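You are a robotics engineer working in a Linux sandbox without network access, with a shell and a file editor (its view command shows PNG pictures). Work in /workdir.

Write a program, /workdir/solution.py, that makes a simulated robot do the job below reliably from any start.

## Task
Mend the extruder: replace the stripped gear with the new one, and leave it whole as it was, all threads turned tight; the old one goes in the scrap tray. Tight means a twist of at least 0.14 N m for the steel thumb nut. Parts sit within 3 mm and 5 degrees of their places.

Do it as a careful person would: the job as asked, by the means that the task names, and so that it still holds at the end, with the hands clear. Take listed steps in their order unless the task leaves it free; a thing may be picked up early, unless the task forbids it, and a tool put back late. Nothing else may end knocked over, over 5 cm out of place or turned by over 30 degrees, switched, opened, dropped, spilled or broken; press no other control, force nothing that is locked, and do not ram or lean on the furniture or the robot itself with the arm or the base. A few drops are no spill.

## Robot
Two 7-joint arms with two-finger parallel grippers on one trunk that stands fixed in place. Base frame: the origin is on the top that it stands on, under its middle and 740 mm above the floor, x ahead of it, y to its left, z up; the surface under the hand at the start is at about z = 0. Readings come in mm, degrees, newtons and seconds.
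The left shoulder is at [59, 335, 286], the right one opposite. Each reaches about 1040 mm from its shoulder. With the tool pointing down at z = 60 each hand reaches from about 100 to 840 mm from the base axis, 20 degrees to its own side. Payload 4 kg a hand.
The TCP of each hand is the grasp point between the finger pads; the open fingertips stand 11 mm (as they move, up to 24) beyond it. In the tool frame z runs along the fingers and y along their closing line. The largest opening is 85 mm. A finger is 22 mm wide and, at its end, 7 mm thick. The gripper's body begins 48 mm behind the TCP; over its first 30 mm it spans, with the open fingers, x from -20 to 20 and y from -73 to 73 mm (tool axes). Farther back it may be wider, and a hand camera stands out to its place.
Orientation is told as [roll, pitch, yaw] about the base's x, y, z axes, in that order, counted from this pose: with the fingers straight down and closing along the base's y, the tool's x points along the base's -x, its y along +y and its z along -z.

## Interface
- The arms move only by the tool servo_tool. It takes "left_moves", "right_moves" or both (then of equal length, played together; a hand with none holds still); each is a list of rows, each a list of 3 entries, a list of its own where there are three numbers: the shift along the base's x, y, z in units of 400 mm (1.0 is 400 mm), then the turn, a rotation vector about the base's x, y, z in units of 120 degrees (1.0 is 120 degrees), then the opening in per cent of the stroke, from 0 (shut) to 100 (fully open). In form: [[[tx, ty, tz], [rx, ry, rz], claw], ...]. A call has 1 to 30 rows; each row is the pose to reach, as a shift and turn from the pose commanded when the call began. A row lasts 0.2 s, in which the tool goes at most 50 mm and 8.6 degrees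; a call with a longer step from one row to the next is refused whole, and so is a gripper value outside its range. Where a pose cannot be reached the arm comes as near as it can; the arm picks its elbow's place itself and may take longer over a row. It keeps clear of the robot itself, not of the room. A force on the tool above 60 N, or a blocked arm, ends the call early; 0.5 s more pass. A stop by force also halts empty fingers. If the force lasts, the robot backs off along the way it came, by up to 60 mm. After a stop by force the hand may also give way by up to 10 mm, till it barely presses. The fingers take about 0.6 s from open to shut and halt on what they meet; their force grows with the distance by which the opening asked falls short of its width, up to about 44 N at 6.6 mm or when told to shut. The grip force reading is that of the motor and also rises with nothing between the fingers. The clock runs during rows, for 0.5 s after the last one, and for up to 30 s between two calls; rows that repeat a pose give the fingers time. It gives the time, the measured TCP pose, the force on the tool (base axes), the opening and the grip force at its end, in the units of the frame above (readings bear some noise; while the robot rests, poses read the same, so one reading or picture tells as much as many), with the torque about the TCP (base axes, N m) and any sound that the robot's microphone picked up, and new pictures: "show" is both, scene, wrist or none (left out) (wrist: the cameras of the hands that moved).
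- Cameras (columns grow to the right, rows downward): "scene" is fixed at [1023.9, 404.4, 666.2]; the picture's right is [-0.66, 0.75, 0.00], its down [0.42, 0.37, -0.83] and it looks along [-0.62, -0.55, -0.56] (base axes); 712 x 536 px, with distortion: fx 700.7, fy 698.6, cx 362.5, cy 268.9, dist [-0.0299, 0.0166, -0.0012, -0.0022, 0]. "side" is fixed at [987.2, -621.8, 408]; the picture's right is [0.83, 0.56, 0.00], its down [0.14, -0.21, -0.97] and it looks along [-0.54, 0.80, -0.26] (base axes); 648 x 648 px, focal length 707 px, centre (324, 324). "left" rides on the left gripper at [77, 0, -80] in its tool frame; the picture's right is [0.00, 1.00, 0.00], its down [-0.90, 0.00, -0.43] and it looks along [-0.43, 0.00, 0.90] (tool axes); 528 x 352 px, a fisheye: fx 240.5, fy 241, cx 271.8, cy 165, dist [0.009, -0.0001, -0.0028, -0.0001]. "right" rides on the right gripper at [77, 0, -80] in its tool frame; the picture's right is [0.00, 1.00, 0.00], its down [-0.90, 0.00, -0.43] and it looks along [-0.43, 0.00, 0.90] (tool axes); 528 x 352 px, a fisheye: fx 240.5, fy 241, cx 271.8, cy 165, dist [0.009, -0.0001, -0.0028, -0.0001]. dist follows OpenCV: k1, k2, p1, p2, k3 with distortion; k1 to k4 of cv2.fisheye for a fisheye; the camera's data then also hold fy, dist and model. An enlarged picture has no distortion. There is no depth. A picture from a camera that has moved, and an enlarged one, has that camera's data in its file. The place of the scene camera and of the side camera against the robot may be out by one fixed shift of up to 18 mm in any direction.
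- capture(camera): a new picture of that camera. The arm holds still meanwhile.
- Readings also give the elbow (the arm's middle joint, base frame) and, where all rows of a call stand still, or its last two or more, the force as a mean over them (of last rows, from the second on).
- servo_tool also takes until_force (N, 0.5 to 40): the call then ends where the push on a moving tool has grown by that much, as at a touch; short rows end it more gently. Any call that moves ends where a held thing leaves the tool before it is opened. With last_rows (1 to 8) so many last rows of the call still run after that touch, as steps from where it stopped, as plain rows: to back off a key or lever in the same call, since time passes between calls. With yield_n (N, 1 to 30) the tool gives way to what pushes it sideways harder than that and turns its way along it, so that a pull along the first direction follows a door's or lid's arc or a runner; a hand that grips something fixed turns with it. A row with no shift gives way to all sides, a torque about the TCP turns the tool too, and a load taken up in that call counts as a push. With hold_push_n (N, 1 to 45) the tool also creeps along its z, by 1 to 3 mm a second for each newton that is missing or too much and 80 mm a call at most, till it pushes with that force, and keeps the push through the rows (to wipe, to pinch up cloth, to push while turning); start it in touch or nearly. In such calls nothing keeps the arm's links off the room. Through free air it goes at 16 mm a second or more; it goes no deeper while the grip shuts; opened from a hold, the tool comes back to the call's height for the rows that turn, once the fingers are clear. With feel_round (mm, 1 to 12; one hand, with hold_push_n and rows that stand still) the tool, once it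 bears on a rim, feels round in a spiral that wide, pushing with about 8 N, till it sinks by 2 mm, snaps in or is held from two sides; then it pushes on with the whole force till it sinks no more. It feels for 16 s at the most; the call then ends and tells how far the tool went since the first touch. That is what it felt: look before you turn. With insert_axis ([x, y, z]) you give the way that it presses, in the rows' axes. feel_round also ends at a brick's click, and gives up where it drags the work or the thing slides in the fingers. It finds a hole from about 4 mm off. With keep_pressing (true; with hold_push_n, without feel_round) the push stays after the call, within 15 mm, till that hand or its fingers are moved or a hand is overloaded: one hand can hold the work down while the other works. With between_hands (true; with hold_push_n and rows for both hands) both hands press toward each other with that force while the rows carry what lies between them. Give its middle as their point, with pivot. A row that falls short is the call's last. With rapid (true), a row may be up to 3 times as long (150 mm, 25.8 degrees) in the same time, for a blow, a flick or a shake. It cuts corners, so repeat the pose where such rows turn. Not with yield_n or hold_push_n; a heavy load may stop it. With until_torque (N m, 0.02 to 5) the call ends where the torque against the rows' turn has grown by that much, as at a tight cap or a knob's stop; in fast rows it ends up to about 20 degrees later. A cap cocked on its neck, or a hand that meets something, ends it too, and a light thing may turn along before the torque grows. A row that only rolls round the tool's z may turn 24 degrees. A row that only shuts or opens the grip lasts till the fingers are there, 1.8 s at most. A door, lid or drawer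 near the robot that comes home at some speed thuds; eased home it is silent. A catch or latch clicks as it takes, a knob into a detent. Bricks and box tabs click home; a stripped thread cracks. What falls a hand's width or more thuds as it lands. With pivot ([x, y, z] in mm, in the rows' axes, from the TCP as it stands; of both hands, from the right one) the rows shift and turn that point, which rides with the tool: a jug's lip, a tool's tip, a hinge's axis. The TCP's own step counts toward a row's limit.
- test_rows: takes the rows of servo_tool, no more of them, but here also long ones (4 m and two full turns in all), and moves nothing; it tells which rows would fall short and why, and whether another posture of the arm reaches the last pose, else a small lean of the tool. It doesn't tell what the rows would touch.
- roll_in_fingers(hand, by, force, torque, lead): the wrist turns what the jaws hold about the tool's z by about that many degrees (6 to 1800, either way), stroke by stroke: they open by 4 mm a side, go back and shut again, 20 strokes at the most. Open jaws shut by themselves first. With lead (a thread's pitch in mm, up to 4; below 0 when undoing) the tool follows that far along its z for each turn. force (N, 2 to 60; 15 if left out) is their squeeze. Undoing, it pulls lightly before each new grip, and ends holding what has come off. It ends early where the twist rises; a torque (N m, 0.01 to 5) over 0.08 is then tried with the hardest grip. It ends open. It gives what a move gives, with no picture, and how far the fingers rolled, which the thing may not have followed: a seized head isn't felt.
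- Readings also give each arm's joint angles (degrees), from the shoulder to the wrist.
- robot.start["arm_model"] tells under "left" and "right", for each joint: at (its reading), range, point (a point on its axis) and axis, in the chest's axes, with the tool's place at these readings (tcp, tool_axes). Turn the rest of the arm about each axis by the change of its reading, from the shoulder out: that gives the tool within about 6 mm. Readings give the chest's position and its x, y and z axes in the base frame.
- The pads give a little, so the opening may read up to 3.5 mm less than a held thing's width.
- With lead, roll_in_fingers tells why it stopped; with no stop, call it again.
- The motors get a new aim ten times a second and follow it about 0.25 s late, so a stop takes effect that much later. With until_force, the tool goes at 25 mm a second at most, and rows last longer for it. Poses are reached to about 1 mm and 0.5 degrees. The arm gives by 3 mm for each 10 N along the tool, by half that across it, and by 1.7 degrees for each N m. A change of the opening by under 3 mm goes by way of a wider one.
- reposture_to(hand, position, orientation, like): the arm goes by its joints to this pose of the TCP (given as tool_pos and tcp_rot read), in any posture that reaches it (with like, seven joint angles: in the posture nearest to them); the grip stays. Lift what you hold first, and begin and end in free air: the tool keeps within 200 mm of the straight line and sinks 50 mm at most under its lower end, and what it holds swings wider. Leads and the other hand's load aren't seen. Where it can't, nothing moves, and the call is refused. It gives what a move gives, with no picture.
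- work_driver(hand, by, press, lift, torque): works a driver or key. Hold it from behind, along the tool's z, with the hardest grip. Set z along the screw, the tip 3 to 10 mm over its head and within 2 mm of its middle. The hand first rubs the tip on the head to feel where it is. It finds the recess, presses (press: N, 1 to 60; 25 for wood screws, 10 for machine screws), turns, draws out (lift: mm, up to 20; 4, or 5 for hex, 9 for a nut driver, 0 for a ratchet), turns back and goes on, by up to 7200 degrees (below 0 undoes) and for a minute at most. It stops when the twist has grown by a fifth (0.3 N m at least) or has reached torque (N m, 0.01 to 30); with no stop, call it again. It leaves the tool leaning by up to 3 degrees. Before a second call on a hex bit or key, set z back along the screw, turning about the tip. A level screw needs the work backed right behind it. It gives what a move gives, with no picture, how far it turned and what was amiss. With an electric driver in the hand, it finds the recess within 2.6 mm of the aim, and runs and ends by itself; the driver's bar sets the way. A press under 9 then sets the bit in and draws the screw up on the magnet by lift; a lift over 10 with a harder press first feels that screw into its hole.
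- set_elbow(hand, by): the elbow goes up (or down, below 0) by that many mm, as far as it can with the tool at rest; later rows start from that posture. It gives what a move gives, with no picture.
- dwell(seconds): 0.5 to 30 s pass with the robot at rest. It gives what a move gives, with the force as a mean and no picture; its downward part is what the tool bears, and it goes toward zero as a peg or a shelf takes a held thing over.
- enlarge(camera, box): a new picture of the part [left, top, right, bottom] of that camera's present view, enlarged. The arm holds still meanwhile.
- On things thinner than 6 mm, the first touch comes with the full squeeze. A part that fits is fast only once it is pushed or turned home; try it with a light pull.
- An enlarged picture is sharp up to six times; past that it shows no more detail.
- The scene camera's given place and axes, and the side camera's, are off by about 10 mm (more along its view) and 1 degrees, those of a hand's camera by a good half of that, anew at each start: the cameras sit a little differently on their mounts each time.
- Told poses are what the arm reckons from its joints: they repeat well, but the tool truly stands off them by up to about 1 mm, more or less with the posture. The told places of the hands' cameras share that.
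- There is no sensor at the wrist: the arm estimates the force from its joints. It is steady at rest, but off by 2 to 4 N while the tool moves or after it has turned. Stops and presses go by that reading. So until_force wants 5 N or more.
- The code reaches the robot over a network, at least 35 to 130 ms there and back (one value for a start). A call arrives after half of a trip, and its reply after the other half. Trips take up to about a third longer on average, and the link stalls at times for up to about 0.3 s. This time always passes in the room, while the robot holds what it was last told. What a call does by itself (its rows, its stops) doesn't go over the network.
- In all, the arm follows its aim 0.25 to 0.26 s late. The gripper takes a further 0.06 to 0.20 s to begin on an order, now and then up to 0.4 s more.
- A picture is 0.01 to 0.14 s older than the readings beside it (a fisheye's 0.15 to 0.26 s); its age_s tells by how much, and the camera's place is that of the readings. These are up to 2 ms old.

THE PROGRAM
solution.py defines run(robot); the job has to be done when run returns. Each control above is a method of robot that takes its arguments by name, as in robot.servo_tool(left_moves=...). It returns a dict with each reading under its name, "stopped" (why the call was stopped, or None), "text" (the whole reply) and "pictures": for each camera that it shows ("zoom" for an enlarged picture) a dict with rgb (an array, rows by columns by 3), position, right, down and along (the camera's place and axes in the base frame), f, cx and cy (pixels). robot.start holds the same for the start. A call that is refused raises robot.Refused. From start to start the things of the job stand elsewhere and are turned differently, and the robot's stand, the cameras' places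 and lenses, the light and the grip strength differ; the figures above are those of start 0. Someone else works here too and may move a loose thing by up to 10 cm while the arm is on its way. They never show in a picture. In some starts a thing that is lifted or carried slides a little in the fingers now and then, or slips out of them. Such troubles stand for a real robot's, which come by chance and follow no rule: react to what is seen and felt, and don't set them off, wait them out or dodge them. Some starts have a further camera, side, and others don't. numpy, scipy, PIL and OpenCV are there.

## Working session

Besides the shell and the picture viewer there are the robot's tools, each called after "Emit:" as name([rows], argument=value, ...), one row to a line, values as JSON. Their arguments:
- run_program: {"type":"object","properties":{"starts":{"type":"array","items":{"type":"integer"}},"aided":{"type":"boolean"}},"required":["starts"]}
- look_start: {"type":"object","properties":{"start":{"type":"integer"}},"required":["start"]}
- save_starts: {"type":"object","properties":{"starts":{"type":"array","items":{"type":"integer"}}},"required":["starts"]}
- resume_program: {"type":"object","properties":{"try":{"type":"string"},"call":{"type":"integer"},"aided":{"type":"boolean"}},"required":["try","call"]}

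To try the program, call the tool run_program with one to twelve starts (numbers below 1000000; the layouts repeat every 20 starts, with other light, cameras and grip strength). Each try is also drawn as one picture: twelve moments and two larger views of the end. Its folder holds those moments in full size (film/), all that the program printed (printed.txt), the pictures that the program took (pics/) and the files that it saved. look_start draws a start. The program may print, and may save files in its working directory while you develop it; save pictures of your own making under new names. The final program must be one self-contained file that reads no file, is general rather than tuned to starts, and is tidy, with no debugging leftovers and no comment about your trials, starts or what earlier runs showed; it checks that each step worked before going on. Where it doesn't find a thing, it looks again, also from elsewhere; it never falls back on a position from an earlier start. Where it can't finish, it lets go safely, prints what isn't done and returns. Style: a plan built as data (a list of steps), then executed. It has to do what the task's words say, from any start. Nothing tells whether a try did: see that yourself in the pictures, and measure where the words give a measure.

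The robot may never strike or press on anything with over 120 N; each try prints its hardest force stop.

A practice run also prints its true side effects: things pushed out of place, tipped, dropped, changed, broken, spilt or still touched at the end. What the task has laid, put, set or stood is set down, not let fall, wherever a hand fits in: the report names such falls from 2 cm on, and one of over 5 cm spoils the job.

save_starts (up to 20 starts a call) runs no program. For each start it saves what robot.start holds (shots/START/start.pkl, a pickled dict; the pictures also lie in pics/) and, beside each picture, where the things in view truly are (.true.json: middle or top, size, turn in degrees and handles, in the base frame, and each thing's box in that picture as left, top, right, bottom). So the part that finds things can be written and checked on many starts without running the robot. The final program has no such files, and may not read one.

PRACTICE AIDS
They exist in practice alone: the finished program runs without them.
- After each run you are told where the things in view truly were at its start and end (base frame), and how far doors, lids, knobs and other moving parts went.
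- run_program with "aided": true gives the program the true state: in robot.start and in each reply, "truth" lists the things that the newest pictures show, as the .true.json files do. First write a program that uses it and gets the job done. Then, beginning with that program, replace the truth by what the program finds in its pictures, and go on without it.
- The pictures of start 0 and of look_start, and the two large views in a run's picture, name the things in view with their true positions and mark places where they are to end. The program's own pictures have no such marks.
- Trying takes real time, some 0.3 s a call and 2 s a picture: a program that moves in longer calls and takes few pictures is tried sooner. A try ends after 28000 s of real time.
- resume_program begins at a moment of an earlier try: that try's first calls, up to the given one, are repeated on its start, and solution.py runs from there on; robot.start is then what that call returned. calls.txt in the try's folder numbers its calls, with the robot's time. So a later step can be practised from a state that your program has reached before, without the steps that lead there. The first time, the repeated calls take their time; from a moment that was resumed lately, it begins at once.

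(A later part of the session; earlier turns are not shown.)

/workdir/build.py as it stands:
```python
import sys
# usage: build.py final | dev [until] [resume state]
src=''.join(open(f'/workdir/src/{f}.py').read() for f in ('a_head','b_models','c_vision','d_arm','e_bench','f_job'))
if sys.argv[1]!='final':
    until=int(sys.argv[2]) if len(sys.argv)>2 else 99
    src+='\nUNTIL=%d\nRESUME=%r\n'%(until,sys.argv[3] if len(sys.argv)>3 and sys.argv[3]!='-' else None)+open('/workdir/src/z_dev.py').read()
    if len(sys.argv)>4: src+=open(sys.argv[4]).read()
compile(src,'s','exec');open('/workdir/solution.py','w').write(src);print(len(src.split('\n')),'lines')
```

```bash
cd /workdir && cat src/d_arm.py src/f_job.py src/z_dev.py
```

```text
# ---------------------------------------------------------------- the arm

class Trouble(Exception):
    """Something did not go as it was meant to."""


STILL = (np.zeros(3), np.zeros(3))
USUAL_POSTURE = [0, 15, 0, 90, 0, 75, 90]
HIGH_Z = 285.0      # the hand clears everything on the table at this height,
CRUISE_Z = 112.0    # and everything on the board at this one


class Arm:
    """One arm with its gripper and its camera."""

    def __init__(self, robot, hand):
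        self.robot, self.hand = robot, hand
        self.mirror = -1 if hand == "left" else 1
        self.clockwise, self.anticlockwise = (YAW_LOW, YAW_HIGH)[::self.mirror]
        self.shoulder = np.add(robot.start["chest position"], robot.start["arm_model"][hand]["point"][1])
        self.lens = robot.start["pictures"][hand]
        self.mount = TOLD_MOUNT
        self.picture_offset = np.zeros(3)
        self.claw = STROKE
        self.read(robot.dwell(seconds=0.5))
        self.aim = self.tool

    def read(self, reply):
        axes = Rotation.from_euler("xyz", reply[self.hand + "_tcp_rot"], degrees=True).as_matrix()
        self.tool = pose(reply[self.hand + "_tool_pos"], axes=axes) @ DOWN
        self.opening = reply[self.hand + "_opening"]
        self.joints = reply[self.hand + "_joint angles"]
        return reply

    def pose_at(self, place, yaw, lean=(0, 0, 0)):
        return pose(place, axes=turn(lean) @ turn([0, 0, yaw * self.mirror])) @ DOWN

    def yaw_and_lean(self, tool):
        """The inverse of pose_at, with the yaw in the wrist's range."""
        up = -tool[:3, 2]
        lean = unit(np.cross([0, 0, 1], up)) * np.degrees(np.arccos(np.clip(up[2], -1, 1)))
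        middle = (YAW_LOW + YAW_HIGH) / 2
        return middle + wrap(yaw_of(turn(lean).T @ tool[:3, :3]) * self.mirror - middle), lean

    def yaw(self):
        """The hand's yaw, with the whole turns that its last joint has made."""
        about = self.joints[-1] - 140
        return about + wrap(self.yaw_and_lean(self.aim)[0] - about)

    def play(self, steps, **options):
        """Play (shift, turn) rows. Tells why they were stopped, if they were."""
        rows = [[(shift / 400).tolist(), (vector / 120).tolist(), 100 * self.claw / STROKE] for shift, vector in steps]
        stopped = self.read(self.robot.servo_tool(**{self.hand + "_moves": rows}, **options))["stopped"]
        shift, vector = steps[-1]
        self.aim = self.tool if stopped else pose(self.aim[:3, 3] + shift, axes=turn(vector) @ self.aim[:3, :3])
        return stopped

    def slide(self, goal, pace, **options):
        """Go straight to a pose by so many mm a row, and come to rest."""
        while True:
            shift, vector = goal[:3, 3] - self.aim[:3, 3], turn_vector(goal @ inverse(self.aim))
            count = int(max(np.linalg.norm(shift) / pace, np.linalg.norm(vector) / 8.3)) + 1
            steps = [(shift * row / count, vector * row / count) for row in range(1, min(count, 28) + 1)]
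            stopped = self.play(steps + steps[-1:] * 2, **options)
            if stopped or count <= 28:
                return stopped

    def roll_to(self, yaw, rise=0.0, claw=None):
        """Set the fingers, if asked to, and then turn about the tool's own axis."""
        first = [] if claw in (None, self.claw) else [STILL]
        self.claw = self.claw if claw is None else claw
        up, angle = -self.aim[:3, 2], (yaw - self.yaw()) * self.mirror
        shares = np.linspace(0, 1, int(abs(angle) / 23.95) + 2)[1:]
        return self.play(first + [(up * rise * share, up * angle * share) for share in shares])

    def grip(self, opening):
        self.claw = opening
        self.play([STILL])

    def twist(self, **options):
        """Roll what is between the fingers. Tells what came of it."""
        reply = self.read(self.robot.roll_in_fingers(hand=self.hand, **options))
        self.aim = self.tool
        return reply["text"]

    def move(self, goal, pace=40.0):
        """Go to a pose through free air."""
        yaw = self.yaw_and_lean(goal)[0]
        stopped = self.roll_to(yaw) if abs(yaw - self.yaw()) > 50 else None
        stopped = stopped or self.slide(goal, pace)
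        if stopped or np.linalg.norm(self.tool[:3, 3] - goal[:3, 3]) > 5:
            self.aim = self.tool
            raise Trouble(f"a move was cut short ({stopped or 'out of reach'})")
        drift = np.r_[self.tool[:3, 3] - goal[:3, 3], turn_vector(self.tool @ inverse(goal))]
        self.aim = varied(goal, 0.4 * drift, pose(goal[:3, 3]))

    def strive(self, goal):
        """Go through free air as near to a pose as the arm gets."""
        self.slide(goal, 40)
        self.aim = self.tool

    def withdraw(self, place):
        """Go up and over to a high place, and take up the usual posture there if the arm is far from it."""
        goal = self.pose_at(place, WORK_YAW)
        self.strive(at_height(self.aim, max(self.aim[2, 3], HIGH_Z)))
        self.strive(goal)
        twisted = self.claw > 0 and np.abs(self.joints[:5:2]).max() > 60
        if twisted or tilt_of(self.tool @ DOWN) > 5:
            with contextlib.suppress(self.robot.Refused):
                self.read(self.robot.reposture_to(hand=self.hand, position=goal[:3, 3].tolist(), like=USUAL_POSTURE,
                                                  orientation=[0, 0, WORK_YAW * self.mirror]))
            self.aim = self.tool

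    def stow(self):
        self.withdraw([330, -430 * self.mirror, 380])

    def reaches(self, tool):
        return np.linalg.norm(apply(tool, [0, 0, -WRIST]) - self.shoulder) <= ARM_LENGTH

    def leaned(self, tool, angle, about):
        """The pose with the wrist leaned toward the shoulder, about a point."""
        axis = unit(np.cross([0, 0, 1], self.shoulder - about))
        return varied(tool, np.r_[0, 0, 0, axis * angle], pose(about))

    def look(self, points, margin):
        """An enlarged view of the points, with a margin round them."""
        local = apply(inverse(self.tool @ self.mount), points)
        angles = np.arctan2(np.linalg.norm(local[:, :2], axis=1), local[:, 2])
        pixels = unit(local[:, :2]) * angles[:, None] * self.lens["f"] + [self.lens["cx"], self.lens["cy"]]
        size = np.array(self.lens["rgb"].shape[1::-1])
        half = np.ptp(pixels, axis=0).max() / 2 + margin * self.lens["f"] / np.linalg.norm(local.mean(0))
        half = int(np.clip(half, 44, size.min() // 2))
        middle = np.clip((pixels.min(0) + pixels.max(0)) / 2, half, size - half).astype(int)
        box = [*(middle - half).tolist(), *(middle + half).tolist()]
        picture = self.robot.enlarge(camera=self.hand, box=box)["pictures"]["zoom"]
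        return View(picture, shifted(told_tool(picture), self.picture_offset), self.mount, finger_shape(self.opening))


# ---------------------------------------------------------------- the job

LEAD = PITCH * (YAW_HIGH - YAW_LOW) / 360       # how far a nut goes in one stroke of the wrist
TIGHT_TORQUE = 0.3
NUDGES = ((0, 0), (0.9, 0), (-0.9, 0), (0, 0.9), (0, -0.9))
CALIBRATION_STATIONS = ((-90, 40, 125), (0, 45, 80), (0, 0, 45), (-90, 0, 45), (-180, 0, 45), (-180, 45, 80),
                        (-260, 10, 60), (-90, 45, 60))


class Job(Handler):
    """The steps of the repair. Each one checks its own outcome, and raises Trouble if that is not right."""

    def find_extruder(self):
        """Stow the helping hand, and calibrate the working hand's camera on the cover's label."""
        cover = self.parts["cover"]
        picture = self.robot.capture(camera="scene")["pictures"]["scene"]
        likely = best_poses(View(picture, told_tool(picture)), COVER[:2], pose([560, 0, COVER_Z]),
                            grid(span(220, 4), span(400, 4), rz=span(85, 10)), 4, 4, everywhere=True)
        if (likely[0].frame[1, 3] > 140) != (self.main.hand == "left"):
            self.main, self.helper = self.helper, self.main
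        self.helper.stow()
        self.arm, self.cruise_z = self.main, HIGH_Z
        stations = [(fit.frame[:3, 3], yaw) for fit, yaw in zip(likely, (-90, 0, -180, -45))]
        found, _ = next(self.search(cover, stations), (None, None))
        if found is None:
            raise Trouble("the extruder is not to be seen")
        guess = pose([*found.frame[:2, 3], COVER_Z], wrap(yaw_of(found.frame), 180))
        self.cruise_z = CRUISE_Z - 6
        views, labels, offsets = [], [], []
        for yaw, back, height in CALIBRATION_STATIONS:
            self.stand_over(cover.top(guess), yaw, back, height)
            view = self.arm.look(apply(guess, hull(LABEL)), 22)
            changes = grid(span(26, 2), span(26, 2), span(12, 6), rz=span(3, 3))
            fit = locate(view, COVER[:2], guess, changes, 2.0, [9, 9, 9, 1, 1, 3])
            if fit.score > 1.3 * SEEN:
                views.append(view)
                labels.append(fit.frame)
                offsets.append(self.arm.tool[:3, 3] - view.tool[:3, 3])
                if len(views) > 1:
                    self.arm.mount, guess, _ = calibrate(views, labels, self.arm.mount)
        if len(views) < 5:
            raise Trouble("the cover's label cannot be made out")
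        self.arm.picture_offset = np.mean(offsets, axis=0)
        for view in views:
            view.tool = shifted(view.tool, self.arm.picture_offset)
        self.arm.mount, cover.frame, error = calibrate(views, labels, self.arm.mount)
        if error > 0.6:
            raise Trouble("the views of the cover's label do not agree")
        self.cruise_z = CRUISE_Z
        self.motor.frame = at_height(cover.frame, 0)
        for name in ("old gear", "housing", "first nut", "second nut"):
            self.parts[name].frame = self.seat_of(self.parts[name])

    def find_deck(self):
        """Measure the uppermost of cover, housing and motor, and let all that is built in follow it."""
        built = [part for part in self.parts.values() if self.seated(part)]
        top = self.deck()[0]
        self.find(top)
        if abs(top.frame[2, 3] - top.seat[2]) > 3 or tilt_of(top.frame) > 3:
            top.frame = self.seat_of(top) if top is not self.motor else pose([*top.frame[:2, 3], 0], yaw_of(top.frame))
            raise Trouble(f"the {top.name} does not sit right")
        self.motor.frame = pose([*top.frame[:2, 3], 0], wrap(yaw_of(top.frame), 180))
        for part in built:
            part.frame = self.seat_of(part)

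    def draw_off(self, part):
        """Lift the held part straight off its posts."""
        start = self.arm.aim
        lift = max(part.post_top + 4 - (start @ self.hold)[2, 3], 2)
        if self.arm.slide(shifted(start, [0, 0, lift]), 5, until_force=2 * TOUCH):
            self.check_held()
            self.arm.slide(start, 5, until_force=2 * TOUCH)
            raise Trouble(f"the {part.name} sticks")

    def unscrew(self, nut):
        """Run the nut up in long strokes; the last bit is rolled off with a light pull, which tells when it is free."""
        arm, width = self.arm, nut.lie.width
        for _ in range(int((THREAD_START_Z - nut.frame[2, 3] - 0.2) / LEAD)):
            arm.roll_to(arm.clockwise, claw=width + 9)
            arm.roll_to(arm.anticlockwise, LEAD, claw=width - 8)
        arm.roll_to(arm.clockwise + 25 * arm.mirror, claw=width + 9)
        for _ in range(3):
            arm.twist(by=-1080, force=25, lead=-PITCH)
            if self.holding():
                return arm.grip(0)
        raise Trouble(f"the {nut.name} does not come off")

    def take(self, part):
        """Get a measured part into the hand, from the extruder or wherever it lies. Tells whether it sits square."""
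        built_in = part.lie is part.upright and self.on_posts(part, part.frame)
        square = self.pick(part)
        if built_in:
            if part.is_a(NUT):
                self.unscrew(part)
            self.draw_off(part)
        return square and not built_in

    def lies_ready(self, part):
        return part.lie is part.upright and part.frame[2, 3] < BOARD_Z + 1 and tilt_of(part.frame) < 3

    def take_off(self, part):
        """Bring a part from the extruder, or from wherever it has got to, to lie upright on the board."""
        if part is self.deck()[0]:
            self.find_deck()
        else:
            self.find(part)
        for _ in range(3):
            if not self.lies_ready(part):
                berth = self.berth(part)
                self.take(part)
                self.lay_aside(berth)
                self.find(part)
        if not self.lies_ready(part):
            raise Trouble(f"the {part.name} does not lie right")
        part.fallen = False

    def scrap(self, gear):
        self.find(self.tray)
        self.find(gear)
        if gear.fallen or not self.in_tray(gear.frame):
            gear.fallen = False
            if gear.lie is not gear.upright:
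                self.take_off(gear)
            self.take(gear)
            self.find(self.tray)
            inward = np.clip((inverse(self.tray.frame) @ self.motor.frame)[:2, 3] / 8, [-5, -12], [5, 12])
            place = apply(self.tray.frame, [*inward, TRAY_FLOOR])
            self.put_down([self.level_pose(place, yaw) for yaw in range(-270, 1, 15)], 28)
            self.find(self.tray)
            self.find(gear)
            if not self.in_tray(gear.frame):
                raise Trouble(f"the {gear.name} is not in the tray")

    def find_posts(self, part):
        """The pose in which a part fits on its posts, as they are seen now."""
        self.find_deck()
        shape = PIN_POST if part.is_a(GEAR) else STUD_POST
        guesses = [self.motor.frame @ pose([*post, 0]) for post in part.posts]
        view = self.arm.look([apply(guess, [0, 0, part.post_top]) for guess in guesses], 12)
        changes, around = grid(span(3, 0.25), span(3, 0.25)), self.screens(self.motor)
        fits = [locate(view, shape, guess, changes, 0.4, [2, 2, 0, 0, 0, 0], around=around) for guess in guesses]
        places = [fit.frame[:2, 3] for fit in fits]
        seen, built = complex(*(places[-1] - places[0])), complex(*np.subtract(part.posts[-1], part.posts[0]))
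        if min(fit.score for fit in fits) < 0.7 * SEEN or abs(abs(seen) - abs(built)) > 1.2:
            return self.seat_of(part)
        return pose([*np.mean(places, axis=0), part.seat[2]], np.angle(seen * built.conjugate(), deg=True))

    def fetch(self, part):
        """Get a part into the hand so that it sits square. Tells the pose in which it fits on its posts."""
        if part.fallen or not self.lies_ready(part):
            self.take_off(part)
        for _ in range(3):
            target = self.find_posts(part)
            self.find(part)
            if self.take(part):
                return target if part.lie.period else self.level_pose(target[:3, 3], WORK_YAW)
            self.lay_aside(self.berth(part))
        raise Trouble(f"the {part.name} cannot be taken squarely")

    def lower_on(self, part, foot_z):
        """Fetch a part and lower it over its posts till it bears at a height. It stays in the fingers."""
        target = at_height(self.fetch(part), foot_z)
        self.travel(target @ inverse(self.hold))
        for nudge in NUDGES:
            goal = shifted(target, [*nudge, 0])
            over = at_height(goal, part.post_top + 8)
            self.arm.move(over @ inverse(self.hold), 15)
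            if self.slid():
                if tilt_of(DOWN @ self.hold) > 3:
                    raise Trouble(f"the {part.name} has turned in the fingers")
                self.arm.move(over @ inverse(self.hold), 5)
            short = self.feel(goal @ inverse(self.hold), 3, 5)
            self.check_held()
            if -3 < short < 1.4:
                return
            self.draw_off(part)
        raise Trouble(f"the {part.name} does not go on")

    def gauge(self, part):
        """Measure a part's height on its posts by the parallax between two views. Tells whether it is on them."""
        guess = pose([*self.seat_of(part)[:2, 3], part.frame[2, 3]], yaw_of(part.frame))
        places, slopes = [], []
        for yaw in (-180, 0):
            self.stand_over(part.top(guess), yaw, 10)
            view = self.look_at(part, guess, 8)
            fit = self.fit_near(view, part, guess, 7)
            if fit.score < (SURE if part.lie.period else SEEN):
                part.fallen = True
                return False
            sight = view.camera[:3, 3] - part.top(fit.frame)
            places.append(fit.frame[:3, 3])
            slopes.append(sight / sight[2])
        spread = slopes[0] - slopes[1]
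        rise = (places[1] - places[0]) @ spread / (spread @ spread)
        part.frame = pose(np.mean(places, axis=0) + rise * np.mean(slopes, axis=0), yaw_of(fit.frame))
        part.fallen = not self.on_posts(part, part.frame)
        return not part.fallen

    def check_seat(self, part):
        if not (self.gauge(part) and self.seated(part)):
            raise Trouble(f"the {part.name} is not on its seat")

    def put_on(self, part):
        if not (self.on_posts(part, part.frame) and self.gauge(part) and self.seated(part)):
            self.lower_on(part, part.seat[2])
            self.let_go()
            self.check_seat(part)

    def screw_on(self, nut):
        """Run the nut down with a light grip that slips once it bears, and then tighten it by torque."""
        arm, width = self.arm, nut.upright.width
        if self.on_posts(nut, nut.frame) and self.gauge(nut):
            foot = nut.frame[2, 3]
            self.pick(nut)
        else:
            foot = THREAD_START_Z
            self.lower_on(nut, foot)
        while foot > NUT_Z - 0.2:
            foot -= PITCH * abs(arm.yaw() - arm.clockwise) / 360
            arm.roll_to(arm.clockwise, max(foot, NUT_Z) - 0.5 - (arm.aim @ self.hold)[2, 3], claw=width - 4.5)
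            self.hold = inverse(nut.lie.grip(0))
            arm.roll_to(arm.anticlockwise, max(foot, NUT_Z) - (arm.aim @ self.hold)[2, 3], claw=width + 9)
        tight = 0
        for _ in range(6):
            tight = tight + 1 if "torque asked for" in arm.twist(by=720, torque=TIGHT_TORQUE, lead=PITCH) else 0
            if tight == 2:
                break
        self.let_go()
        self.check_seat(nut)
        if tight < 2:
            raise Trouble(f"the {nut.name} does not get tight")

    def stand_clear(self):
        self.arm.claw = STROKE
        self.stand_over(self.motor.top(), WORK_YAW, 100, 150)


@dataclass(frozen=True)
class Step:
    aim: str
    action: str
    part: str = None


PLAN = [
    Step("find the extruder", "find_extruder"),
    Step("find the scrap tray", "find", "tray"),
    Step("find the new gear", "find", "new gear"),
    Step("undo the first thumb nut", "take_off", "first nut"),
    Step("undo the second thumb nut", "take_off", "second nut"),
    Step("take off the cover", "take_off", "cover"),
    Step("take off the gear housing", "take_off", "housing"),
    Step("put the stripped gear in the scrap tray", "scrap", "old gear"),
    Step("fit the new gear", "put_on", "new gear"),
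    Step("put the gear housing back", "put_on", "housing"),
    Step("put the cover back", "put_on", "cover"),
    Step("screw the second thumb nut tight", "screw_on", "second nut"),
    Step("screw the first thumb nut tight", "screw_on", "first nut"),
    Step("see that the stripped gear is still in the scrap tray", "scrap", "old gear"),
    Step("bring the hand clear", "stand_clear"),
]
WAYS_OUT = [Step("set down what is held", "free_hand"), Step("let go", "abandon")]
ATTEMPTS = 5


def carry_out(job, step):
    """Do a step, over again if need be. Tells whether it is done."""
    parts = [job.parts[step.part]] if step.part else []
    for attempt in range(ATTEMPTS):
        try:
            if attempt:
                job.free_hand()
            getattr(job, step.action)(*parts)
            return True
        except (Trouble, job.robot.Refused) as trouble:
            print(f"{step.aim}: {trouble}")
    return False


def run(robot):
    job = Job(robot)
    for number, step in enumerate(PLAN):
        if not carry_out(job, step):
            any(carry_out(job, way) for way in WAYS_OUT)
            print("Not done: " + "; ".join(rest.aim for rest in PLAN[number:]))
            return
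    print("The extruder is mended.")


# ======== DEV
import pickle, time, sys
np.set_printoptions(precision=2, suppress=True, linewidth=200)
LOG = open('log.txt', 'w')
def log(*a): print(*a, file=LOG, flush=True)
def desc(f):
    if f is None: return 'None'
    fr = f.frame if hasattr(f, 'frame') else f
    return '%s y%.1f ax%s %s' % (fr[:3, 3], yaw_of(fr), np.round(np.degrees(fr[:2, 2]), 1), 's%.2f' % f.score if hasattr(f, 'score') else '')
class Spy:
    def __init__(s, r): s.r = r; s.start = r.start; s.Refused = r.Refused; s.n = 0; s.pic = 0; s.truth = []; s.t = 0
    def __getattr__(s, name):
        def call(**kw):
            r = getattr(s.r, name)(**kw); s.n += 1
            if r.get('truth'): s.truth = r['truth']
            if name in ('enlarge', 'capture'): s.pic += 1; return r
            h = 'left' if 'left_moves' in kw or kw.get('hand') == 'left' else 'right'; s.t = r['t']
            rows = kw.get(h + '_moves'); o = {k: v for k, v in kw.items() if 'moves' not in k and k != 'hand'}
            log('    .', s.n, name[:5], 't%.1f' % r['t'], np.array(r[h + '_tool_pos']), np.array(r[h + '_tcp_rot']), 'F', np.array(r[h + '_force']), 'Tz', r[h + '_torque'][2], 'op', r[h + '_opening'], r[h + '_grip_force'], 'j', np.round(r[h + '_joint angles']).astype(int),
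                ('d', np.round(np.array(rows[-1][0]) * 400, 1).tolist(), round(rows[-1][1][2] * 120)) if rows else '', o or '', (r['stopped'] or '')[:110], [l for l in r['text'].split('\n') if not l.startswith(('left', 'right', 'chest', 't:', 'stopped'))] or '')
            return r
        return call
def tr(spy, part):
    key = {'old gear': 'stripped', 'first nut': 'nut', 'second nut': 'nut', 'housing': 'gear housing'}.get(part.name, part.name)
    return [(t['centre'], t.get('yaw'), t.get('tilt'), t.get('foot_top_z')) for t in spy.truth if key in t['name'] and 'centre' in t]
VIEWS = []
def wrap_method(cls, name, after):
    f = getattr(cls, name)
    def g(self, *a, **k):
        t0 = time.process_time(); r = f(self, *a, **k); after(self, r, time.process_time() - t0, *a, **k); return r
    setattr(cls, name, g)
def _look(self, v, dt, *a):
    v.n = self.robot.n; VIEWS.append(dict(n=v.n, jpg=cv2.imencode('.png', v.rgb.astype(np.uint8))[1], f=v.focal, cx=v.centre[0] + .5, cy=v.centre[1] + .5, tool=v.tool, mount=self.mount, op=self.opening, truth=self.robot.truth, frames={k: p.frame for k, p in JOB.parts.items()}, lies={k: (p.lies.index(p.lie), p.fallen) for k, p in JOB.parts.items()}, held=JOB.held and JOB.held.name, hold=JOB.hold))
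    pickle.dump(VIEWS[-1], open('views.pkl', 'ab')); VIEWS.clear()
wrap_method(Arm, 'look', _look)
wrap_method(Job, 'fit_near', lambda s, r, dt, v, p, g, reach, *a, **k: log('   fit', v.n, p.name, 'r%.0f' % reach, desc(r), 'L%d' % p.lies.index(r.lie), '%.1fs' % dt))
wrap_method(Job, 'measure', lambda s, r, dt, p, *a: log('  MEASURE', s.robot.n, p.name, 'L%d' % p.lies.index(r.lie), desc(r), tr(s.robot, p)))
wrap_method(Job, 'slid', lambda s, r, dt: log('  SLID' if r else '  steady', s.robot.n, s.held.name, desc(DOWN @ s.hold), 'free', desc(LAST['locate']), 'now', desc(s.arm.tool @ s.hold), tr(s.robot, s.held)))
wrap_method(Job, 'pick', lambda s, r, dt, p: log('  PICK', p.name, r, desc(DOWN @ s.hold), tr(s.robot, p)))
wrap_method(Job, 'feel', lambda s, r, dt, *a: log('  FEEL short %.2f' % r))
wrap_method(Job, 'find_posts', lambda s, r, dt, p: log('  POSTS', p.name, desc(r), 'seat', desc(s.seat_of(p)), 'last', desc(LAST['locate'])))
wrap_method(Job, 'gauge', lambda s, r, dt, p: log('  SEAT', p.name, r, desc(p.frame), tr(s.robot, p)))
LAST = {}
_locate, _best_fit, _calibrate = locate, best_fit, calibrate
def locate(*a, **k):
    LAST['locate'] = r = _locate(*a, **k); LAST['two'] = None; return r
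def best_fit(f):
    r = _best_fit(f); LAST['two'] = Fit(r.frame, r.score); return r
def calibrate(v, *a):
    r = _calibrate(v, *a); o = inverse(TOLD_MOUNT) @ r[0]; log('  CAL', len(v), o[:3, 3], turn_vector(o), desc(r[1]), 'rms %.2f' % r[2], desc(LAST['locate'])); return r
_print = print
def print(*a, **k):
    _print(*a, **k)
    if 'file' not in k: log('!!', *a)
def run(robot):
    global JOB
    spy = Spy(robot); first = 0
    if RESUME:
        st = pickle.load(open(RESUME, 'rb')); spy.start = st['start']; first = st['step']
    JOB = job = Job(spy)
    if RESUME:
        for k, f in st['frames'].items(): job.parts[k].frame = f
        job.arm.__dict__.update({k: st['arm'][k] for k in ('mount', 'picture_offset', 'claw')}); job.cruise_z = CRUISE_Z
    for number, step in list(enumerate(PLAN))[first:UNTIL]:
        log('STEP', number, step.aim, 'call', spy.n, 't', spy.t, 'cpu %.0f' % time.process_time())
        pickle.dump(dict(step=number, start=spy.start, frames={k: p.frame for k, p in job.parts.items()}, arm={k: v for k, v in job.arm.__dict__.items() if k != 'robot'}), open('state%d.pkl' % number, 'wb'))
        if not carry_out(job, step):
            any(carry_out(job, way) for way in WAYS_OUT)
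            print("Not done from: " + step.aim); return
    print('done', spy.n, spy.t)
```

```bash
cd /workdir && sed -n 1,260p src/e_bench.py
```

```text
# ---------------------------------------------------------------- finding parts

SEEN = 0.4          # the least score of a part that is really there
SURE = 0.58         # a score that mere likenesses do not reach
LEVEL = np.array([1, 1, 0, 0, 0, 1])


class Lookout:
    """What is known of the parts, and the ways to move over them and to find them."""

    def __init__(self, robot):
        self.robot = robot
        self.main, self.helper = Arm(robot, "right"), Arm(robot, "left")
        self.arm = self.main
        self.parts = list_parts()
        self.motor, self.tray = self.parts["motor"], self.parts["tray"]
        self.cruise_z = HIGH_Z
        self.held = None
        self.hold = None        # the held part's pose in the tool frame
        self.felt = []          # solids that were met where nothing had been seen

    # ---- where things are

    def seat_of(self, part):
        return self.motor.frame @ pose(part.seat)

    def on_posts(self, part, frame):
        """Whether a pose is anywhere along a part's posts."""
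        if part.seat is None or frame is None or self.motor.frame is None:
            return False
        return apart(frame, self.seat_of(part)) < 3 and part.seat[2] - 9 < frame[2, 3] < part.post_top + 3

    def seated(self, part):
        return (part is not self.held and part.lie is part.upright and self.on_posts(part, part.frame)
                and part.frame[2, 3] < part.seat[2] + 2.4 and tilt_of(part.frame) < 3)

    def deck(self):
        """The uppermost of cover, housing and motor that is built in, and the height of its face."""
        for name, height in (("cover", NUT_Z), ("housing", COVER_Z)):
            if self.seated(self.parts[name]) and not self.parts[name].fallen:
                return self.parts[name], height
        return self.motor, PLATE_Z

    def in_tray(self, frame):
        if self.tray.frame is None:
            return False
        x, y, z = (inverse(self.tray.frame) @ frame)[:3, 3]
        return abs(x) < 28 and abs(y) < 38 and z < TRAY_FLOOR + 5

    def others(self, part):
        return [other for other in self.parts.values() if other not in (part, self.held) and other.frame is not None]

    def solids(self, part, beneath=0.0):
        """The other parts' bodies, but for those that end below a height."""
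        return [(other.lie.body, other.frame) for other in self.others(part) if other.top()[2] > beneath]

    def leaflet(self):
        return [(LEAFLET_BODY, pose(self.motor.frame[:3, 3]))]

    def screens(self, part):
        """What may hide some of a part."""
        return [(other.lie.body, other.frame) for other in self.others(part) if self.seated(other)]

    def floors(self, part, frame):
        """The heights at which a part may rest near a pose."""
        if self.motor.frame is None or part is self.motor:
            return [part.seat[2]]
        if self.on_posts(part, frame):
            return [np.clip(part.frame[2, 3], NUT_Z, THREAD_START_Z) if part.is_a(NUT) else part.seat[2]]
        if part is not self.tray and self.in_tray(at_height(frame, 0)):
            return [self.tray.frame[2, 3] + TRAY_FLOOR]
        on_board = BOARD.distance((inverse(self.motor.frame) @ frame)[:3, 3])
        return [self.deck()[1]] + [BOARD_Z] * int(on_board < 12) + [0.0] * int(on_board > -3)

    # ---- moving about

    def load_points(self, opening):
        """Points on the hand and on what it holds, in the tool frame."""
        points = hand_points(opening)
        return np.vstack([points, apply(self.hold, hull(self.held.lie.body))]) if self.held else points

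    def raised(self, tool):
        """The pose lifted till the hand and its load clear the other things."""
        lowest = apply(tool, self.load_points(0))[:, 2].min()
        return shifted(tool, [0, 0, max(0.0, self.cruise_z - lowest)])

    def rise(self):
        goal = self.raised(self.arm.aim)
        if goal[2, 3] > self.arm.aim[2, 3] + 2:
            self.arm.move(goal, 25)

    def travel(self, tool):
        """Go over the other things to a place above a pose."""
        self.rise()
        self.arm.move(self.raised(tool))

    def stand_over(self, point, yaw, back, height=0.0):
        """Bring the camera over a point: the hand stands back from it by so much, and leans if it must."""
        tool = self.raised(self.arm.pose_at(point + [0, 0, height], yaw) @ pose([-back, 0, 0]))
        for angle in range(0, 50, 3):
            goal = self.raised(self.arm.leaned(tool, angle, point))
            if self.arm.reaches(goal):
                return self.travel(goal)
        raise Trouble("a place is out of reach")

    # ---- looking

    def look_at(self, part, frame, margin=12.0):
        return self.arm.look(apply(frame, hull(part.lie.shape)), margin)

    def fit_near(self, view, part, guess, reach, loose=False, lie=None):
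        """The part as one view shows it, within reach of a guess. If loose, its height and tilt are open too."""
        lie = lie or part.lie
        around, teeth = self.screens(part), lie.shape[0].teeth

        def fit_among(start, changes, grain, freedom):
            if not teeth:
                return locate(view, lie.shape, start, changes, grain, freedom, around=around)
            toothless = view.reduced(0.9 * view.scale(start))
            rough = locate(toothless, lie.shape, start, changes, grain, freedom, fine=False, around=around)
            phases = grid(span(3.2, 0.4), span(3.2, 0.4), rz=span(160 / teeth, 40 / teeth))
            return locate(view, lie.shape, rough.frame, phases, 0.6, freedom, rough.frame, 2, around=around)

        grain = float(np.clip(reach / 8, 0.7, 2.0))
        shifts, turns = span(reach, grain), span(max(3, reach / 2), 1.5) if lie.period else [0]
        fit = fit_among(guess, grid(shifts, shifts, rz=turns), grain, [3, 3, 5 * loose, 0, 0, 3])
        if loose and fit.score < 0.8 and not part.is_a(NUT) and not lie.righting[0]:
            shifts, tilts = span(5, 1) if teeth else span(3, 1.5), span(32, 4)
            changes = grid(shifts, shifts, rx=tilts, ry=tilts)
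            leaning = fit_among(fit.frame, changes, 1.0, [3, 3, 5, 4, 4, 3])
            fit = leaning if leaning.score > fit.score + 0.12 else fit
        return replace(fit, lie=lie)

    def likenesses(self, view, part, lie, place, reach, count):
        """The poses within reach of a place, at any yaw, in which a view looks most like a part."""
        size = lie.shape[0].half_y
        grain = float(np.clip(size / 9, 1.5, 5))
        turns = np.arange(0, lie.period, 8 if size > 20 else 15) if lie.period else [0]
        changes = grid(span(reach, grain), span(reach, grain), rz=turns)
        view = view.reduced(0.4 * grain * view.scale(pose(place)))
        fits = best_poses(view, lie.shape, pose(place), changes, grain, count, fine=False, everywhere=True)
        return [fit.frame for fit in fits]

    def mistaken(self, view, part, fit):
        """Whether what was seen is on the leaflet, inside the extruder, another part, or of the wrong colour."""
        if self.motor.frame is None:
            return False
        if fit.frame[0, 3] < self.motor.frame[0, 3] + LEAFLET_X:
            return True
        if clearance(apply(fit.frame, [0, 0, top_of(fit.lie.shape)]), self.screens(part)) < -2.6:
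            return True
        if any(other.lies is part.lies and apart(other.frame, fit.frame) < 12 for other in self.others(part)):
            return True
        face = fit.lie.shape[0].outline(fit.lie.shape[0].high, False)[0]
        red, green, blue = view.colours(fit.frame, 0.85 * face + 0.15 * face.mean(0))
        glare = red > 240
        if part is self.tray:
            return np.mean(glare | (red > 1.25 * green + 5)) < 0.8
        if part.is_a(COVER):
            return np.mean(np.abs(red - blue) < 0.3 * (red + blue)) < 0.6
        if self.on_posts(part, fit.frame) or np.mean(glare) > 0.5:
            return False
        if part.is_a(GEAR):
            return (np.median(blue) < 0.72 * np.median(red)) != (part.name == "old gear")
        return part.is_a(HOUSING) and np.mean(glare | (red > blue + 15)) < 0.6

    def recognise(self, view, part, guess):
        """The part as a close view shows it near a guess; if it has fallen, in whichever way it lies."""
        fits = [self.fit_near(view, part, guess.frame, 10, True, guess.lie)]
        for lie in part.lies if part.fallen else ():
            for frame in self.likenesses(view, part, lie, guess.frame[:3, 3], 15, 2):
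                fits.append(self.fit_near(view, part, frame, 6, True, lie))
        return best_fit([fit for fit in fits if not self.mistaken(view, part, fit)] + [replace(guess, score=0.0)])

    def measure(self, part, guess, yaw=WORK_YAW):
        """A part near a guess, as seen from above and, in doubt, also aslant from the side away from the motor."""
        outward = np.angle(complex(*(self.motor.frame - guess.frame)[:2, 3]), deg=True) * self.arm.mirror
        looks = []
        for yaw, back in ((yaw, 55), (np.clip(wrap(outward + 140), -150, 150) - 140, 0)):
            self.stand_over(part.top(guess.frame), yaw, back)
            view = self.look_at(part, guess.frame, 20 if part.fallen else 12)
            looks.append((self.recognise(view, part, guess), view))
            if looks[0][0].score > SURE or (looks[0][0].score < 0.7 * SEEN and not part.fallen):
                break
        fit, view = max(looks, key=lambda look: look[0].score)
        drop = min((fit.frame[2, 3] - floor for floor in self.floors(part, fit.frame)), key=abs)
        if abs(drop) < part.depth_error and tilt_of(fit.frame) < 3:
            height = [0, 0, top_of(fit.lie.shape)]
            toward = unit(view.camera[:3, 3] - apply(fit.frame, height))
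            level = pose(apply(fit.frame, height) - toward * drop / toward[2] - height, yaw_of(fit.frame))
            fit.frame = refine([view], fit.lie.shape, level, 3 * LEVEL, (0.6, 0.4), around=self.screens(part)).frame
        return fit

    def spot(self, part, place):
        """The best likeness of a part in a wide view round a place, after a close look at it."""
        view = self.arm.look(place + hull([disc(125, 0, 0)]), 0)
        fits = [self.fit_near(view, part, frame, max(2.0, lie.shape[0].half_y / 9), lie=lie)
                for lie in (part.lies if part.fallen else part.lies[:1])
                for frame in self.likenesses(view, part, lie, place, 130, 8)]
        fits = [fit for fit in fits if fit.score > 0.5 * SEEN and not self.mistaken(view, part, fit)]
        best = Fit(None, 0.0)
        for _ in range(3):
            if fits and best.score < SURE:
                guess = best_fit(fits)
                fits = [fit for fit in fits if apart(fit.frame, guess.frame) > 8]
                best = best_fit([best, self.recognise(self.look_at(part, guess.frame, 20), part, guess)])
        return best

    def search(self, part, stations):
        """Likenesses of a part, seen from (place, yaw) stations: sure ones at once, doubtful ones at the end."""
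        doubtful = []
        for place, yaw in stations:
            self.stand_over(place, yaw, 35, 200)
            fit = self.spot(part, place)
            if fit.score > SURE:
                yield fit, yaw
            elif fit.score > 0.8 * SEEN:
                doubtful.append((fit, yaw))
        yield from sorted(doubtful, key=lambda pair: -pair[0].score)

    def stations(self, part):
        """Where to search for a part, the likeliest places first."""
        floor = part.seat[2] if self.seated(part) and not part.fallen else BOARD_Z
        middle = at_height(self.motor.frame, floor)[:3, 3]
        stations = [(middle + [x, y, 0], yaw) for y in (0, 170, -170) for x, yaw in ((100, -180), (-70, 0))]
        if part.fallen:
            stations.insert(0, (at_height(self.motor.frame, self.deck()[1])[:3, 3], WORK_YAW))
        if part.frame is not None:
            stations = [(at_height(part.frame, floor)[:3, 3], yaw) for yaw in (WORK_YAW, WORK_YAW - 160)] + stations
        return stations

    def find(self, part):
        """Measure a part where it was last seen; if it is not there, search the board for it."""
        last, best = part.frame, Fit(None, 0.0)
        if last is not None and (not part.fallen or self.on_posts(part, last)):
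            best = self.measure(part, Fit(last, 1.0, part.lie))
        if best.score < (SURE if part.fallen else SEEN):
            for fit, yaw in self.search(part, self.stations(part)):
                best = best_fit([best, self.measure(part, fit, yaw)])
                if best.score > 0.9 * SURE:
                    break
        if best.score < SEEN:
            part.fallen = not self.seated(part)
            raise Trouble(f"the {part.name} is not to be seen")
        part.lie, part.frame = best.lie, best.frame
        if last is not None and part.lie.period == 180 and abs(wrap(yaw_of(part.frame) - yaw_of(last))) > 90:
            part.frame = part.frame @ pose(yaw=180)


# ---------------------------------------------------------------- handling parts

FINGER_ROOM = 13.0          # how much wider than a part the fingers open
TOUCH = 6.0                 # in newtons
MEETING_Z = 330.0           # where one hand passes a part to the other


class Handler(Lookout):
    """The ways to pick up and put down any of the parts."""

    def easiest(self, tools, opening, solids):
```

```bash
cd /workdir && sed -n 260,504p src/e_bench.py
```

```text
    def easiest(self, tools, opening, solids):
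        """Of several poses for the hand, the number of the easiest one with room for it, or None."""
        points = hand_points(opening)
        costs = np.full(len(tools), np.inf)
        for number, tool in enumerate(tools):
            yaw, lean = self.arm.yaw_and_lean(tool)
            effort = abs(yaw - WORK_YAW) / 40 + np.linalg.norm(lean) / 2
            if effort - 10 < costs.min() and -280 < yaw < 5 and self.arm.reaches(self.raised(tool)):
                room = clearance(apply(tool, points), solids + self.leaflet())
                costs[number] = effort - min(room, 10) if room > 1 and np.linalg.norm(lean) < 42 else np.inf
        return None if np.isinf(costs.min()) else int(costs.argmin())

    def feel(self, goal, pace, beyond=0.0):
        """Go gently to a pose, or a little beyond it, and stop at a touch. Tells how far short the tool is."""
        way = unit(goal[:3, 3] - self.arm.aim[:3, 3])
        for _ in range(4):
            before = self.arm.tool
            stopped = self.arm.slide(shifted(goal, way * beyond), pace, until_force=TOUCH)
            short = (goal[:3, 3] - self.arm.tool[:3, 3]) @ way
            if not stopped or short < 1 or (self.arm.tool[:3, 3] - before[:3, 3]) @ way < 1:
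                break
        return short

    def push_clear(self, part):
        """Push a part away from what hems it in, with the side of the shut fingers."""
        if part.frame[2, 3] > BOARD_Z + 15 or self.in_tray(part.frame):
            return
        solids = self.solids(part, part.frame[2, 3] + 1) + self.leaflet()
        outline, middle = apply(part.frame, hull(part.lie.body)), part.frame[:3, 3]
        angles = yaw_of(part.frame) + np.arange(0, 360, 90 if part.upright.period else 15)
        paths = [np.linspace(0, 30 + part.lie.body[0].half_y, 4)[:, None] * turn([0, 0, angle])[:, 0] for angle in angles]
        rooms = [[clearance(outline + shift, solids) for shift in path] for path in paths]
        for room, path, angle in sorted(zip(rooms, paths, angles), key=lambda plan: -plan[0][-1]):
            way = unit(path[-1])
            behind = [*(middle + way * (((outline - middle) @ way).min() - 16))[:2], BOARD_Z + 2]
            leans = [np.zeros(3)] + [turn([0, 0, angle + side])[:, 0] * 25 for side in range(0, 360, 90)]
            tools = [self.arm.pose_at(behind, angle * self.arm.mirror + side, lean) for lean in leans
                     for side in range(0, 360, 90)]
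            tools = [tool @ pose([0, 0, -fingertip(0) - tilt_of(tool @ DOWN) / 6]) for tool in tools]
            passed = [(shape, shifted(frame, -shift)) for shape, frame in solids for shift in path]
            number = self.easiest(tools, 0, passed) if min(room) > min(room[0], 2) - 3 else None
            if number is not None:
                self.arm.claw = 0.0
                self.travel(tools[number] @ pose([0, 0, -40]))
                self.arm.move(tools[number] @ pose([0, 0, -40]), 20)
                if self.feel(tools[number], 4) < 3:
                    self.arm.slide(shifted(self.arm.aim, path[-1]), 5, until_force=1.5 * TOUCH)
                    part.frame, part.fallen = shifted(part.frame, path[-1]), True
                return self.arm.strive(shifted(self.arm.aim, -5 * way) @ pose([0, 0, -40]))

    def choose_grip(self, part):
        """The easiest (yaw, pitch, offset) at which there is room to take a part."""
        solids = self.solids(part, part.frame[2, 3] + 1)
        for grips in part.lie.grips():
            number = self.easiest([part.frame @ part.lie.grip(*grip) for grip in grips], self.arm.claw, solids)
            if number is not None:
                return grips[number]
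        self.push_clear(part)
        raise Trouble(f"there was no room to take the {part.name}")

    def pick(self, part):
        """Close the fingers on a part that has just been measured. Tells whether it sits square in them."""
        lie = part.lie
        self.arm.claw = lie.width + FINGER_ROOM
        yaw, pitch, offset = self.choose_grip(part)
        grip = lie.grip(yaw, pitch, offset)
        hover = part.frame @ grip @ pose([0, 0, lie.grip_z - top_of(lie.shape) - 6])
        self.travel(hover)
        self.arm.move(hover, 20)
        fit = self.fit_near(self.look_at(part, part.frame, 6), part, part.frame, 3)
        if fit.score < 0.7 * SEEN:
            if part.fallen:
                self.push_clear(part)
            raise Trouble(f"the {part.name} does not lie as it was seen")
        part.frame = fit.frame if lie.period else pose(fit.frame[:3, 3], axes=part.frame[:3, :3])
        if self.feel(part.frame @ grip, 4) > 1.5:
            raise Trouble(f"the fingers met something on their way to the {part.name}")
        self.arm.grip(0)
        self.held, self.hold = part, inverse(self.arm.tool) @ part.frame
        if not self.holding():
            self.let_go()
            part.fallen = True
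            raise Trouble(f"the fingers did not get the {part.name}")
        view = self.look_at(part, part.frame, 6)
        self.hold = inverse(view.tool) @ self.fit_near(view, part, part.frame, 2).frame
        part.fallen = lie is not part.upright
        return tilt_of(part.frame) < 1 and not (pitch or offset or part.fallen)

    def holding(self):
        return self.held is not None and abs(self.arm.opening - self.held.lie.width) < 4

    def check_held(self):
        if not self.holding():
            raise Trouble(f"the {self.held.name} has slipped out of the fingers")

    def slid(self):
        """Look at the held part. Tells whether it has moved in the fingers."""
        part, shape = self.held, self.held.lie.shape
        self.check_held()
        view = self.look_at(part, self.arm.tool @ self.hold, 8)
        expected = view.tool @ self.hold
        pivot = pose(part.top(expected), axes=view.tool[:3, :3])
        sunk = locate(view, shape, expected, grid(z=span(12, 0.4)), 0.5, [0.02, 0.3, 3, 0, 0, 0.5], pivot)
        changes = grid(span(9, 0.75), z=span(9, 0.75), ry=span(21, 1.5 if part.lie.period else 3))
        askew = locate(view, shape, expected, changes, 0.8, [2, 0.3, 2, 0, 3, 1], pivot)
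        fit = askew if askew.score > sunk.score + (0.25 if part.is_a(NUT) else 0.12) else sunk
        if fit.score < 0.7 * SEEN:
            raise Trouble(f"the {part.name} cannot be made out in the fingers")
        if np.abs(apply(fit.frame, hull(shape)) - apply(expected, hull(shape))).max() < 1.2:
            return False
        self.hold = inverse(view.tool) @ fit.frame
        return True

    def let_go(self):
        part = self.held
        part.frame = self.arm.tool @ self.hold
        self.arm.grip(part.lie.width + FINGER_ROOM)
        self.held = None
        self.arm.slide(self.arm.aim @ pose([0, 0, -top_of(part.lie.shape)]), 10)
        self.rise()

    def put_down(self, places, gap):
        """Set the held part down at the easiest of some poses, feeling the way over the last gap."""
        part, floor = self.held, places[0][2, 3]
        points = self.load_points(part.lie.width)
        short = np.inf
        for angle in range(0, 30, 4):
            tools = [self.arm.leaned(place @ inverse(self.hold), angle, place[:3, 3]) for place in places]
            tools = [shifted(tool, [0, 0, floor - apply(tool, points)[:, 2].min()]) for tool in tools]
            number = self.easiest(tools, part.lie.width + FINGER_ROOM, self.solids(part))
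            if number is not None:
                self.travel(tools[number])
                self.arm.move(shifted(tools[number], [0, 0, gap]), 25)
                short = self.feel(tools[number], 3, 4)
                self.check_held()
                break
        if short > 10:
            self.felt.append(([disc(15, 0, 20)], pose(places[0][:3, 3])))
            raise Trouble(f"something is in the way of the {part.name}")
        self.let_go()
        part.frame = pose([*part.frame[:2, 3], floor], yaw_of(part.frame))

    def level_pose(self, place, hand_yaw):
        """The held part's pose, level at a place, for a yaw of the hand."""
        return pose(place, yaw_of(self.arm.pose_at(place, hand_yaw) @ self.hold))

    def free_place(self, lie, solids, arms):
        """The nearest pose on the board with room for a part, and for the hand across it."""
        outline, grip = hull(lie.body), lie.grip(WORK_YAW * self.main.mirror)
        points = np.vstack([outline, apply(grip, hand_points(lie.width + FINGER_ROOM))])
        middles = np.array([[*frame[:2, 3], BOARD_Z] for _, frame in solids])
        offsets = sorted(grid(span(120, 10), span(210, 10), [BOARD_Z])[:, :3], key=np.linalg.norm)
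        for room, yaw, offset in itertools.product((15, 10, 5), (0, 90, -90), offsets):
            place = pose(self.motor.frame[:3, 3] + offset, yaw)
            if (BOARD.distance(apply(inverse(self.motor.frame) @ place, outline)).max() < -5
                    and all(arm.reaches(at_height(place, CRUISE_Z + 20) @ grip) for arm in arms)
                    and not self.in_tray(place) and clearance(middles, [(lie.body, place)]) > room + 10
                    and clearance(apply(place, points), solids) > room
                    and clearance(apply(place, points), self.leaflet()) > 4):
                return place
        raise Trouble("there is no free place on the board")

    def berth(self, part):
        """A free place for a part that leaves room for the larger ones still to come off."""
        solids = self.solids(part) + self.felt
        for larger in (self.parts["housing"], self.parts["cover"]):
            if larger.lie.width > part.upright.width and self.seated(larger):
                across = Prism(larger.lie.width / 2 + 22, 12, 1, 0, 30)
                solids.append((larger.lie.body + [across], self.free_place(larger.lie, solids, [self.main])))
        return self.free_place(part.upright, solids, [self.main] + [self.helper] * (part.lie.righting == FLIP))

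    def stand_by(self):
        self.stand_over(self.motor.top(), WORK_YAW, 0, 110)

    def dismiss_helper(self):
        if self.arm is self.helper:
            self.helper.stow()
            self.arm = self.main
            self.stand_by()

    def turn_over(self):
        """Pass a part that is held by its underside to the other hand, which takes it by its top."""
        part, giver, taker = self.held, self.main, self.helper
        self.stand_by()
        lean = 90 + np.degrees(np.arcsin(self.hold[0, 2])) / 2
        giver.move(giver.pose_at([*self.motor.frame[:2, 3], MEETING_Z], WORK_YAW, [lean * giver.mirror, 0, 0]))
        frame = giver.tool @ self.hold @ pose([0, 0, top_of(part.lie.shape)], axes=turn(FLIP))
        _, across, tips = apply(inverse(frame) @ giver.tool, [0, 0, fingertip(part.lie.width)])
        if part.lie.period:
            beside = pose([0, across - np.copysign(31, across), 1])
        else:
            beside = pose([0, 0, tips + 2.2 - part.upright.grip_z])
        tools = [frame @ beside @ part.upright.grip(yaw) for yaw, _, _ in part.upright.grips()[0]]
        tool = min(tools, key=lambda tool: abs(taker.yaw_and_lean(tool)[0] - WORK_YAW))
        taker.claw = part.upright.width + FINGER_ROOM
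        taker.move(tool @ pose([0, 0, -90]))
        taker.move(tool @ pose([0, 0, -30]), 20)
        taker.slide(tool, 4, until_force=2 * TOUCH)
        taker.grip(0)
        if abs(taker.opening - part.upright.width) > 4:
            taker.grip(STROKE)
            taker.move(tool @ pose([0, 0, -90]), 20)
            taker.stow()
            raise Trouble(f"the other hand did not get the {part.name}")
        giver.grip(part.lie.width + FINGER_ROOM)
        part.lie, self.hold = part.upright, inverse(taker.tool) @ frame
        giver.slide(giver.aim @ pose([0, 0, -90]), 20)
        self.arm = taker
        giver.stow()
        taker.withdraw(self.motor.frame[:3, 3] + [-100, -190 * taker.mirror, HIGH_Z])

    def lay_aside(self, berth):
        """Set the held part down at a free place, so that it comes to lie upright."""
        place = berth[:3, 3]
        if self.held.lie.righting == FLIP:
            self.turn_over()
        righting = pose(axes=turn(self.held.lie.righting)) if tilt_of(DOWN @ self.hold) > 25 else pose()
        yaws = WORK_YAW + yaw_of(berth) + np.arange(0, 360, 180 if self.held.upright.period else 30)
        self.put_down([self.level_pose(place, yaw) @ righting for yaw in yaws], 22)
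        self.dismiss_helper()

    def free_hand(self):
        """After trouble: set down what is still held, and bring the hand up."""
        part = self.held
        if part is not None:
            frame = self.arm.tool @ self.hold
            over_posts = apart(frame, self.seat_of(part)) < 3
            if not self.holding():
                floor = (THREAD_START_Z if part.is_a(NUT) else part.seat[2]) if over_posts else BOARD_Z
                self.held, part.fallen, part.frame = None, True, pose([*frame[:2, 3], floor], yaw_of(frame))
            elif over_posts and frame[2, 3] < part.post_top - 1:
                self.let_go()
            else:
                self.rise()
                self.lay_aside(self.berth(part))
        self.rise()
        self.dismiss_helper()

    def abandon(self):
        """The last resort: lower what is held till it touches, wherever that is, and let go."""
        if self.holding():
            self.feel(shifted(self.raised(at_height(self.arm.aim, 0)), [0, 0, -self.cruise_z]), 4)
            self.let_go()
```

```bash
cd /workdir && python build.py dev && cat ev.sh lg.sh
```

```text
1552 lines
#!/bin/bash
for r in "$@"; do echo "== $r"; grep -h "MEAS\|!!\|PICK\|'until_force': 9\|repos\|heard\|SLID\|SEAT" runs/$r*/log.txt | sed -e 's/  */ /g; s/\[ /[/g; s/ \]/]/g; s/servo //; s/Tz [-0-9.]* //; s/ j \[[^]]*\]//; s/ax\[-*0\. -*0\.\]//g; s/\.0\b//g; s/MEASURE/M/' | cut -c1-${W:-130}; done
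#!/bin/bash
# lg.sh run fromstep tostep [all]
awk -v a=$2 -v b=$3 '/^STEP/{s=$2} s>=a&&s<=b' runs/$1/log.txt | grep -v 'fit .* r[25] .*[0-9]s$^' | ( [ "$4" = all ] && cat || grep -v '^    \.' ) | sed -e 's/  */ /g; s/\[ /[/g; s/ \]/]/g; s/ax\[-*0\. -*0\.\]//g; s/servo //; s/(right hand)//; s/the commanded pose.*//; s/until_force/uf/' | cut -c1-${W:-200}
```

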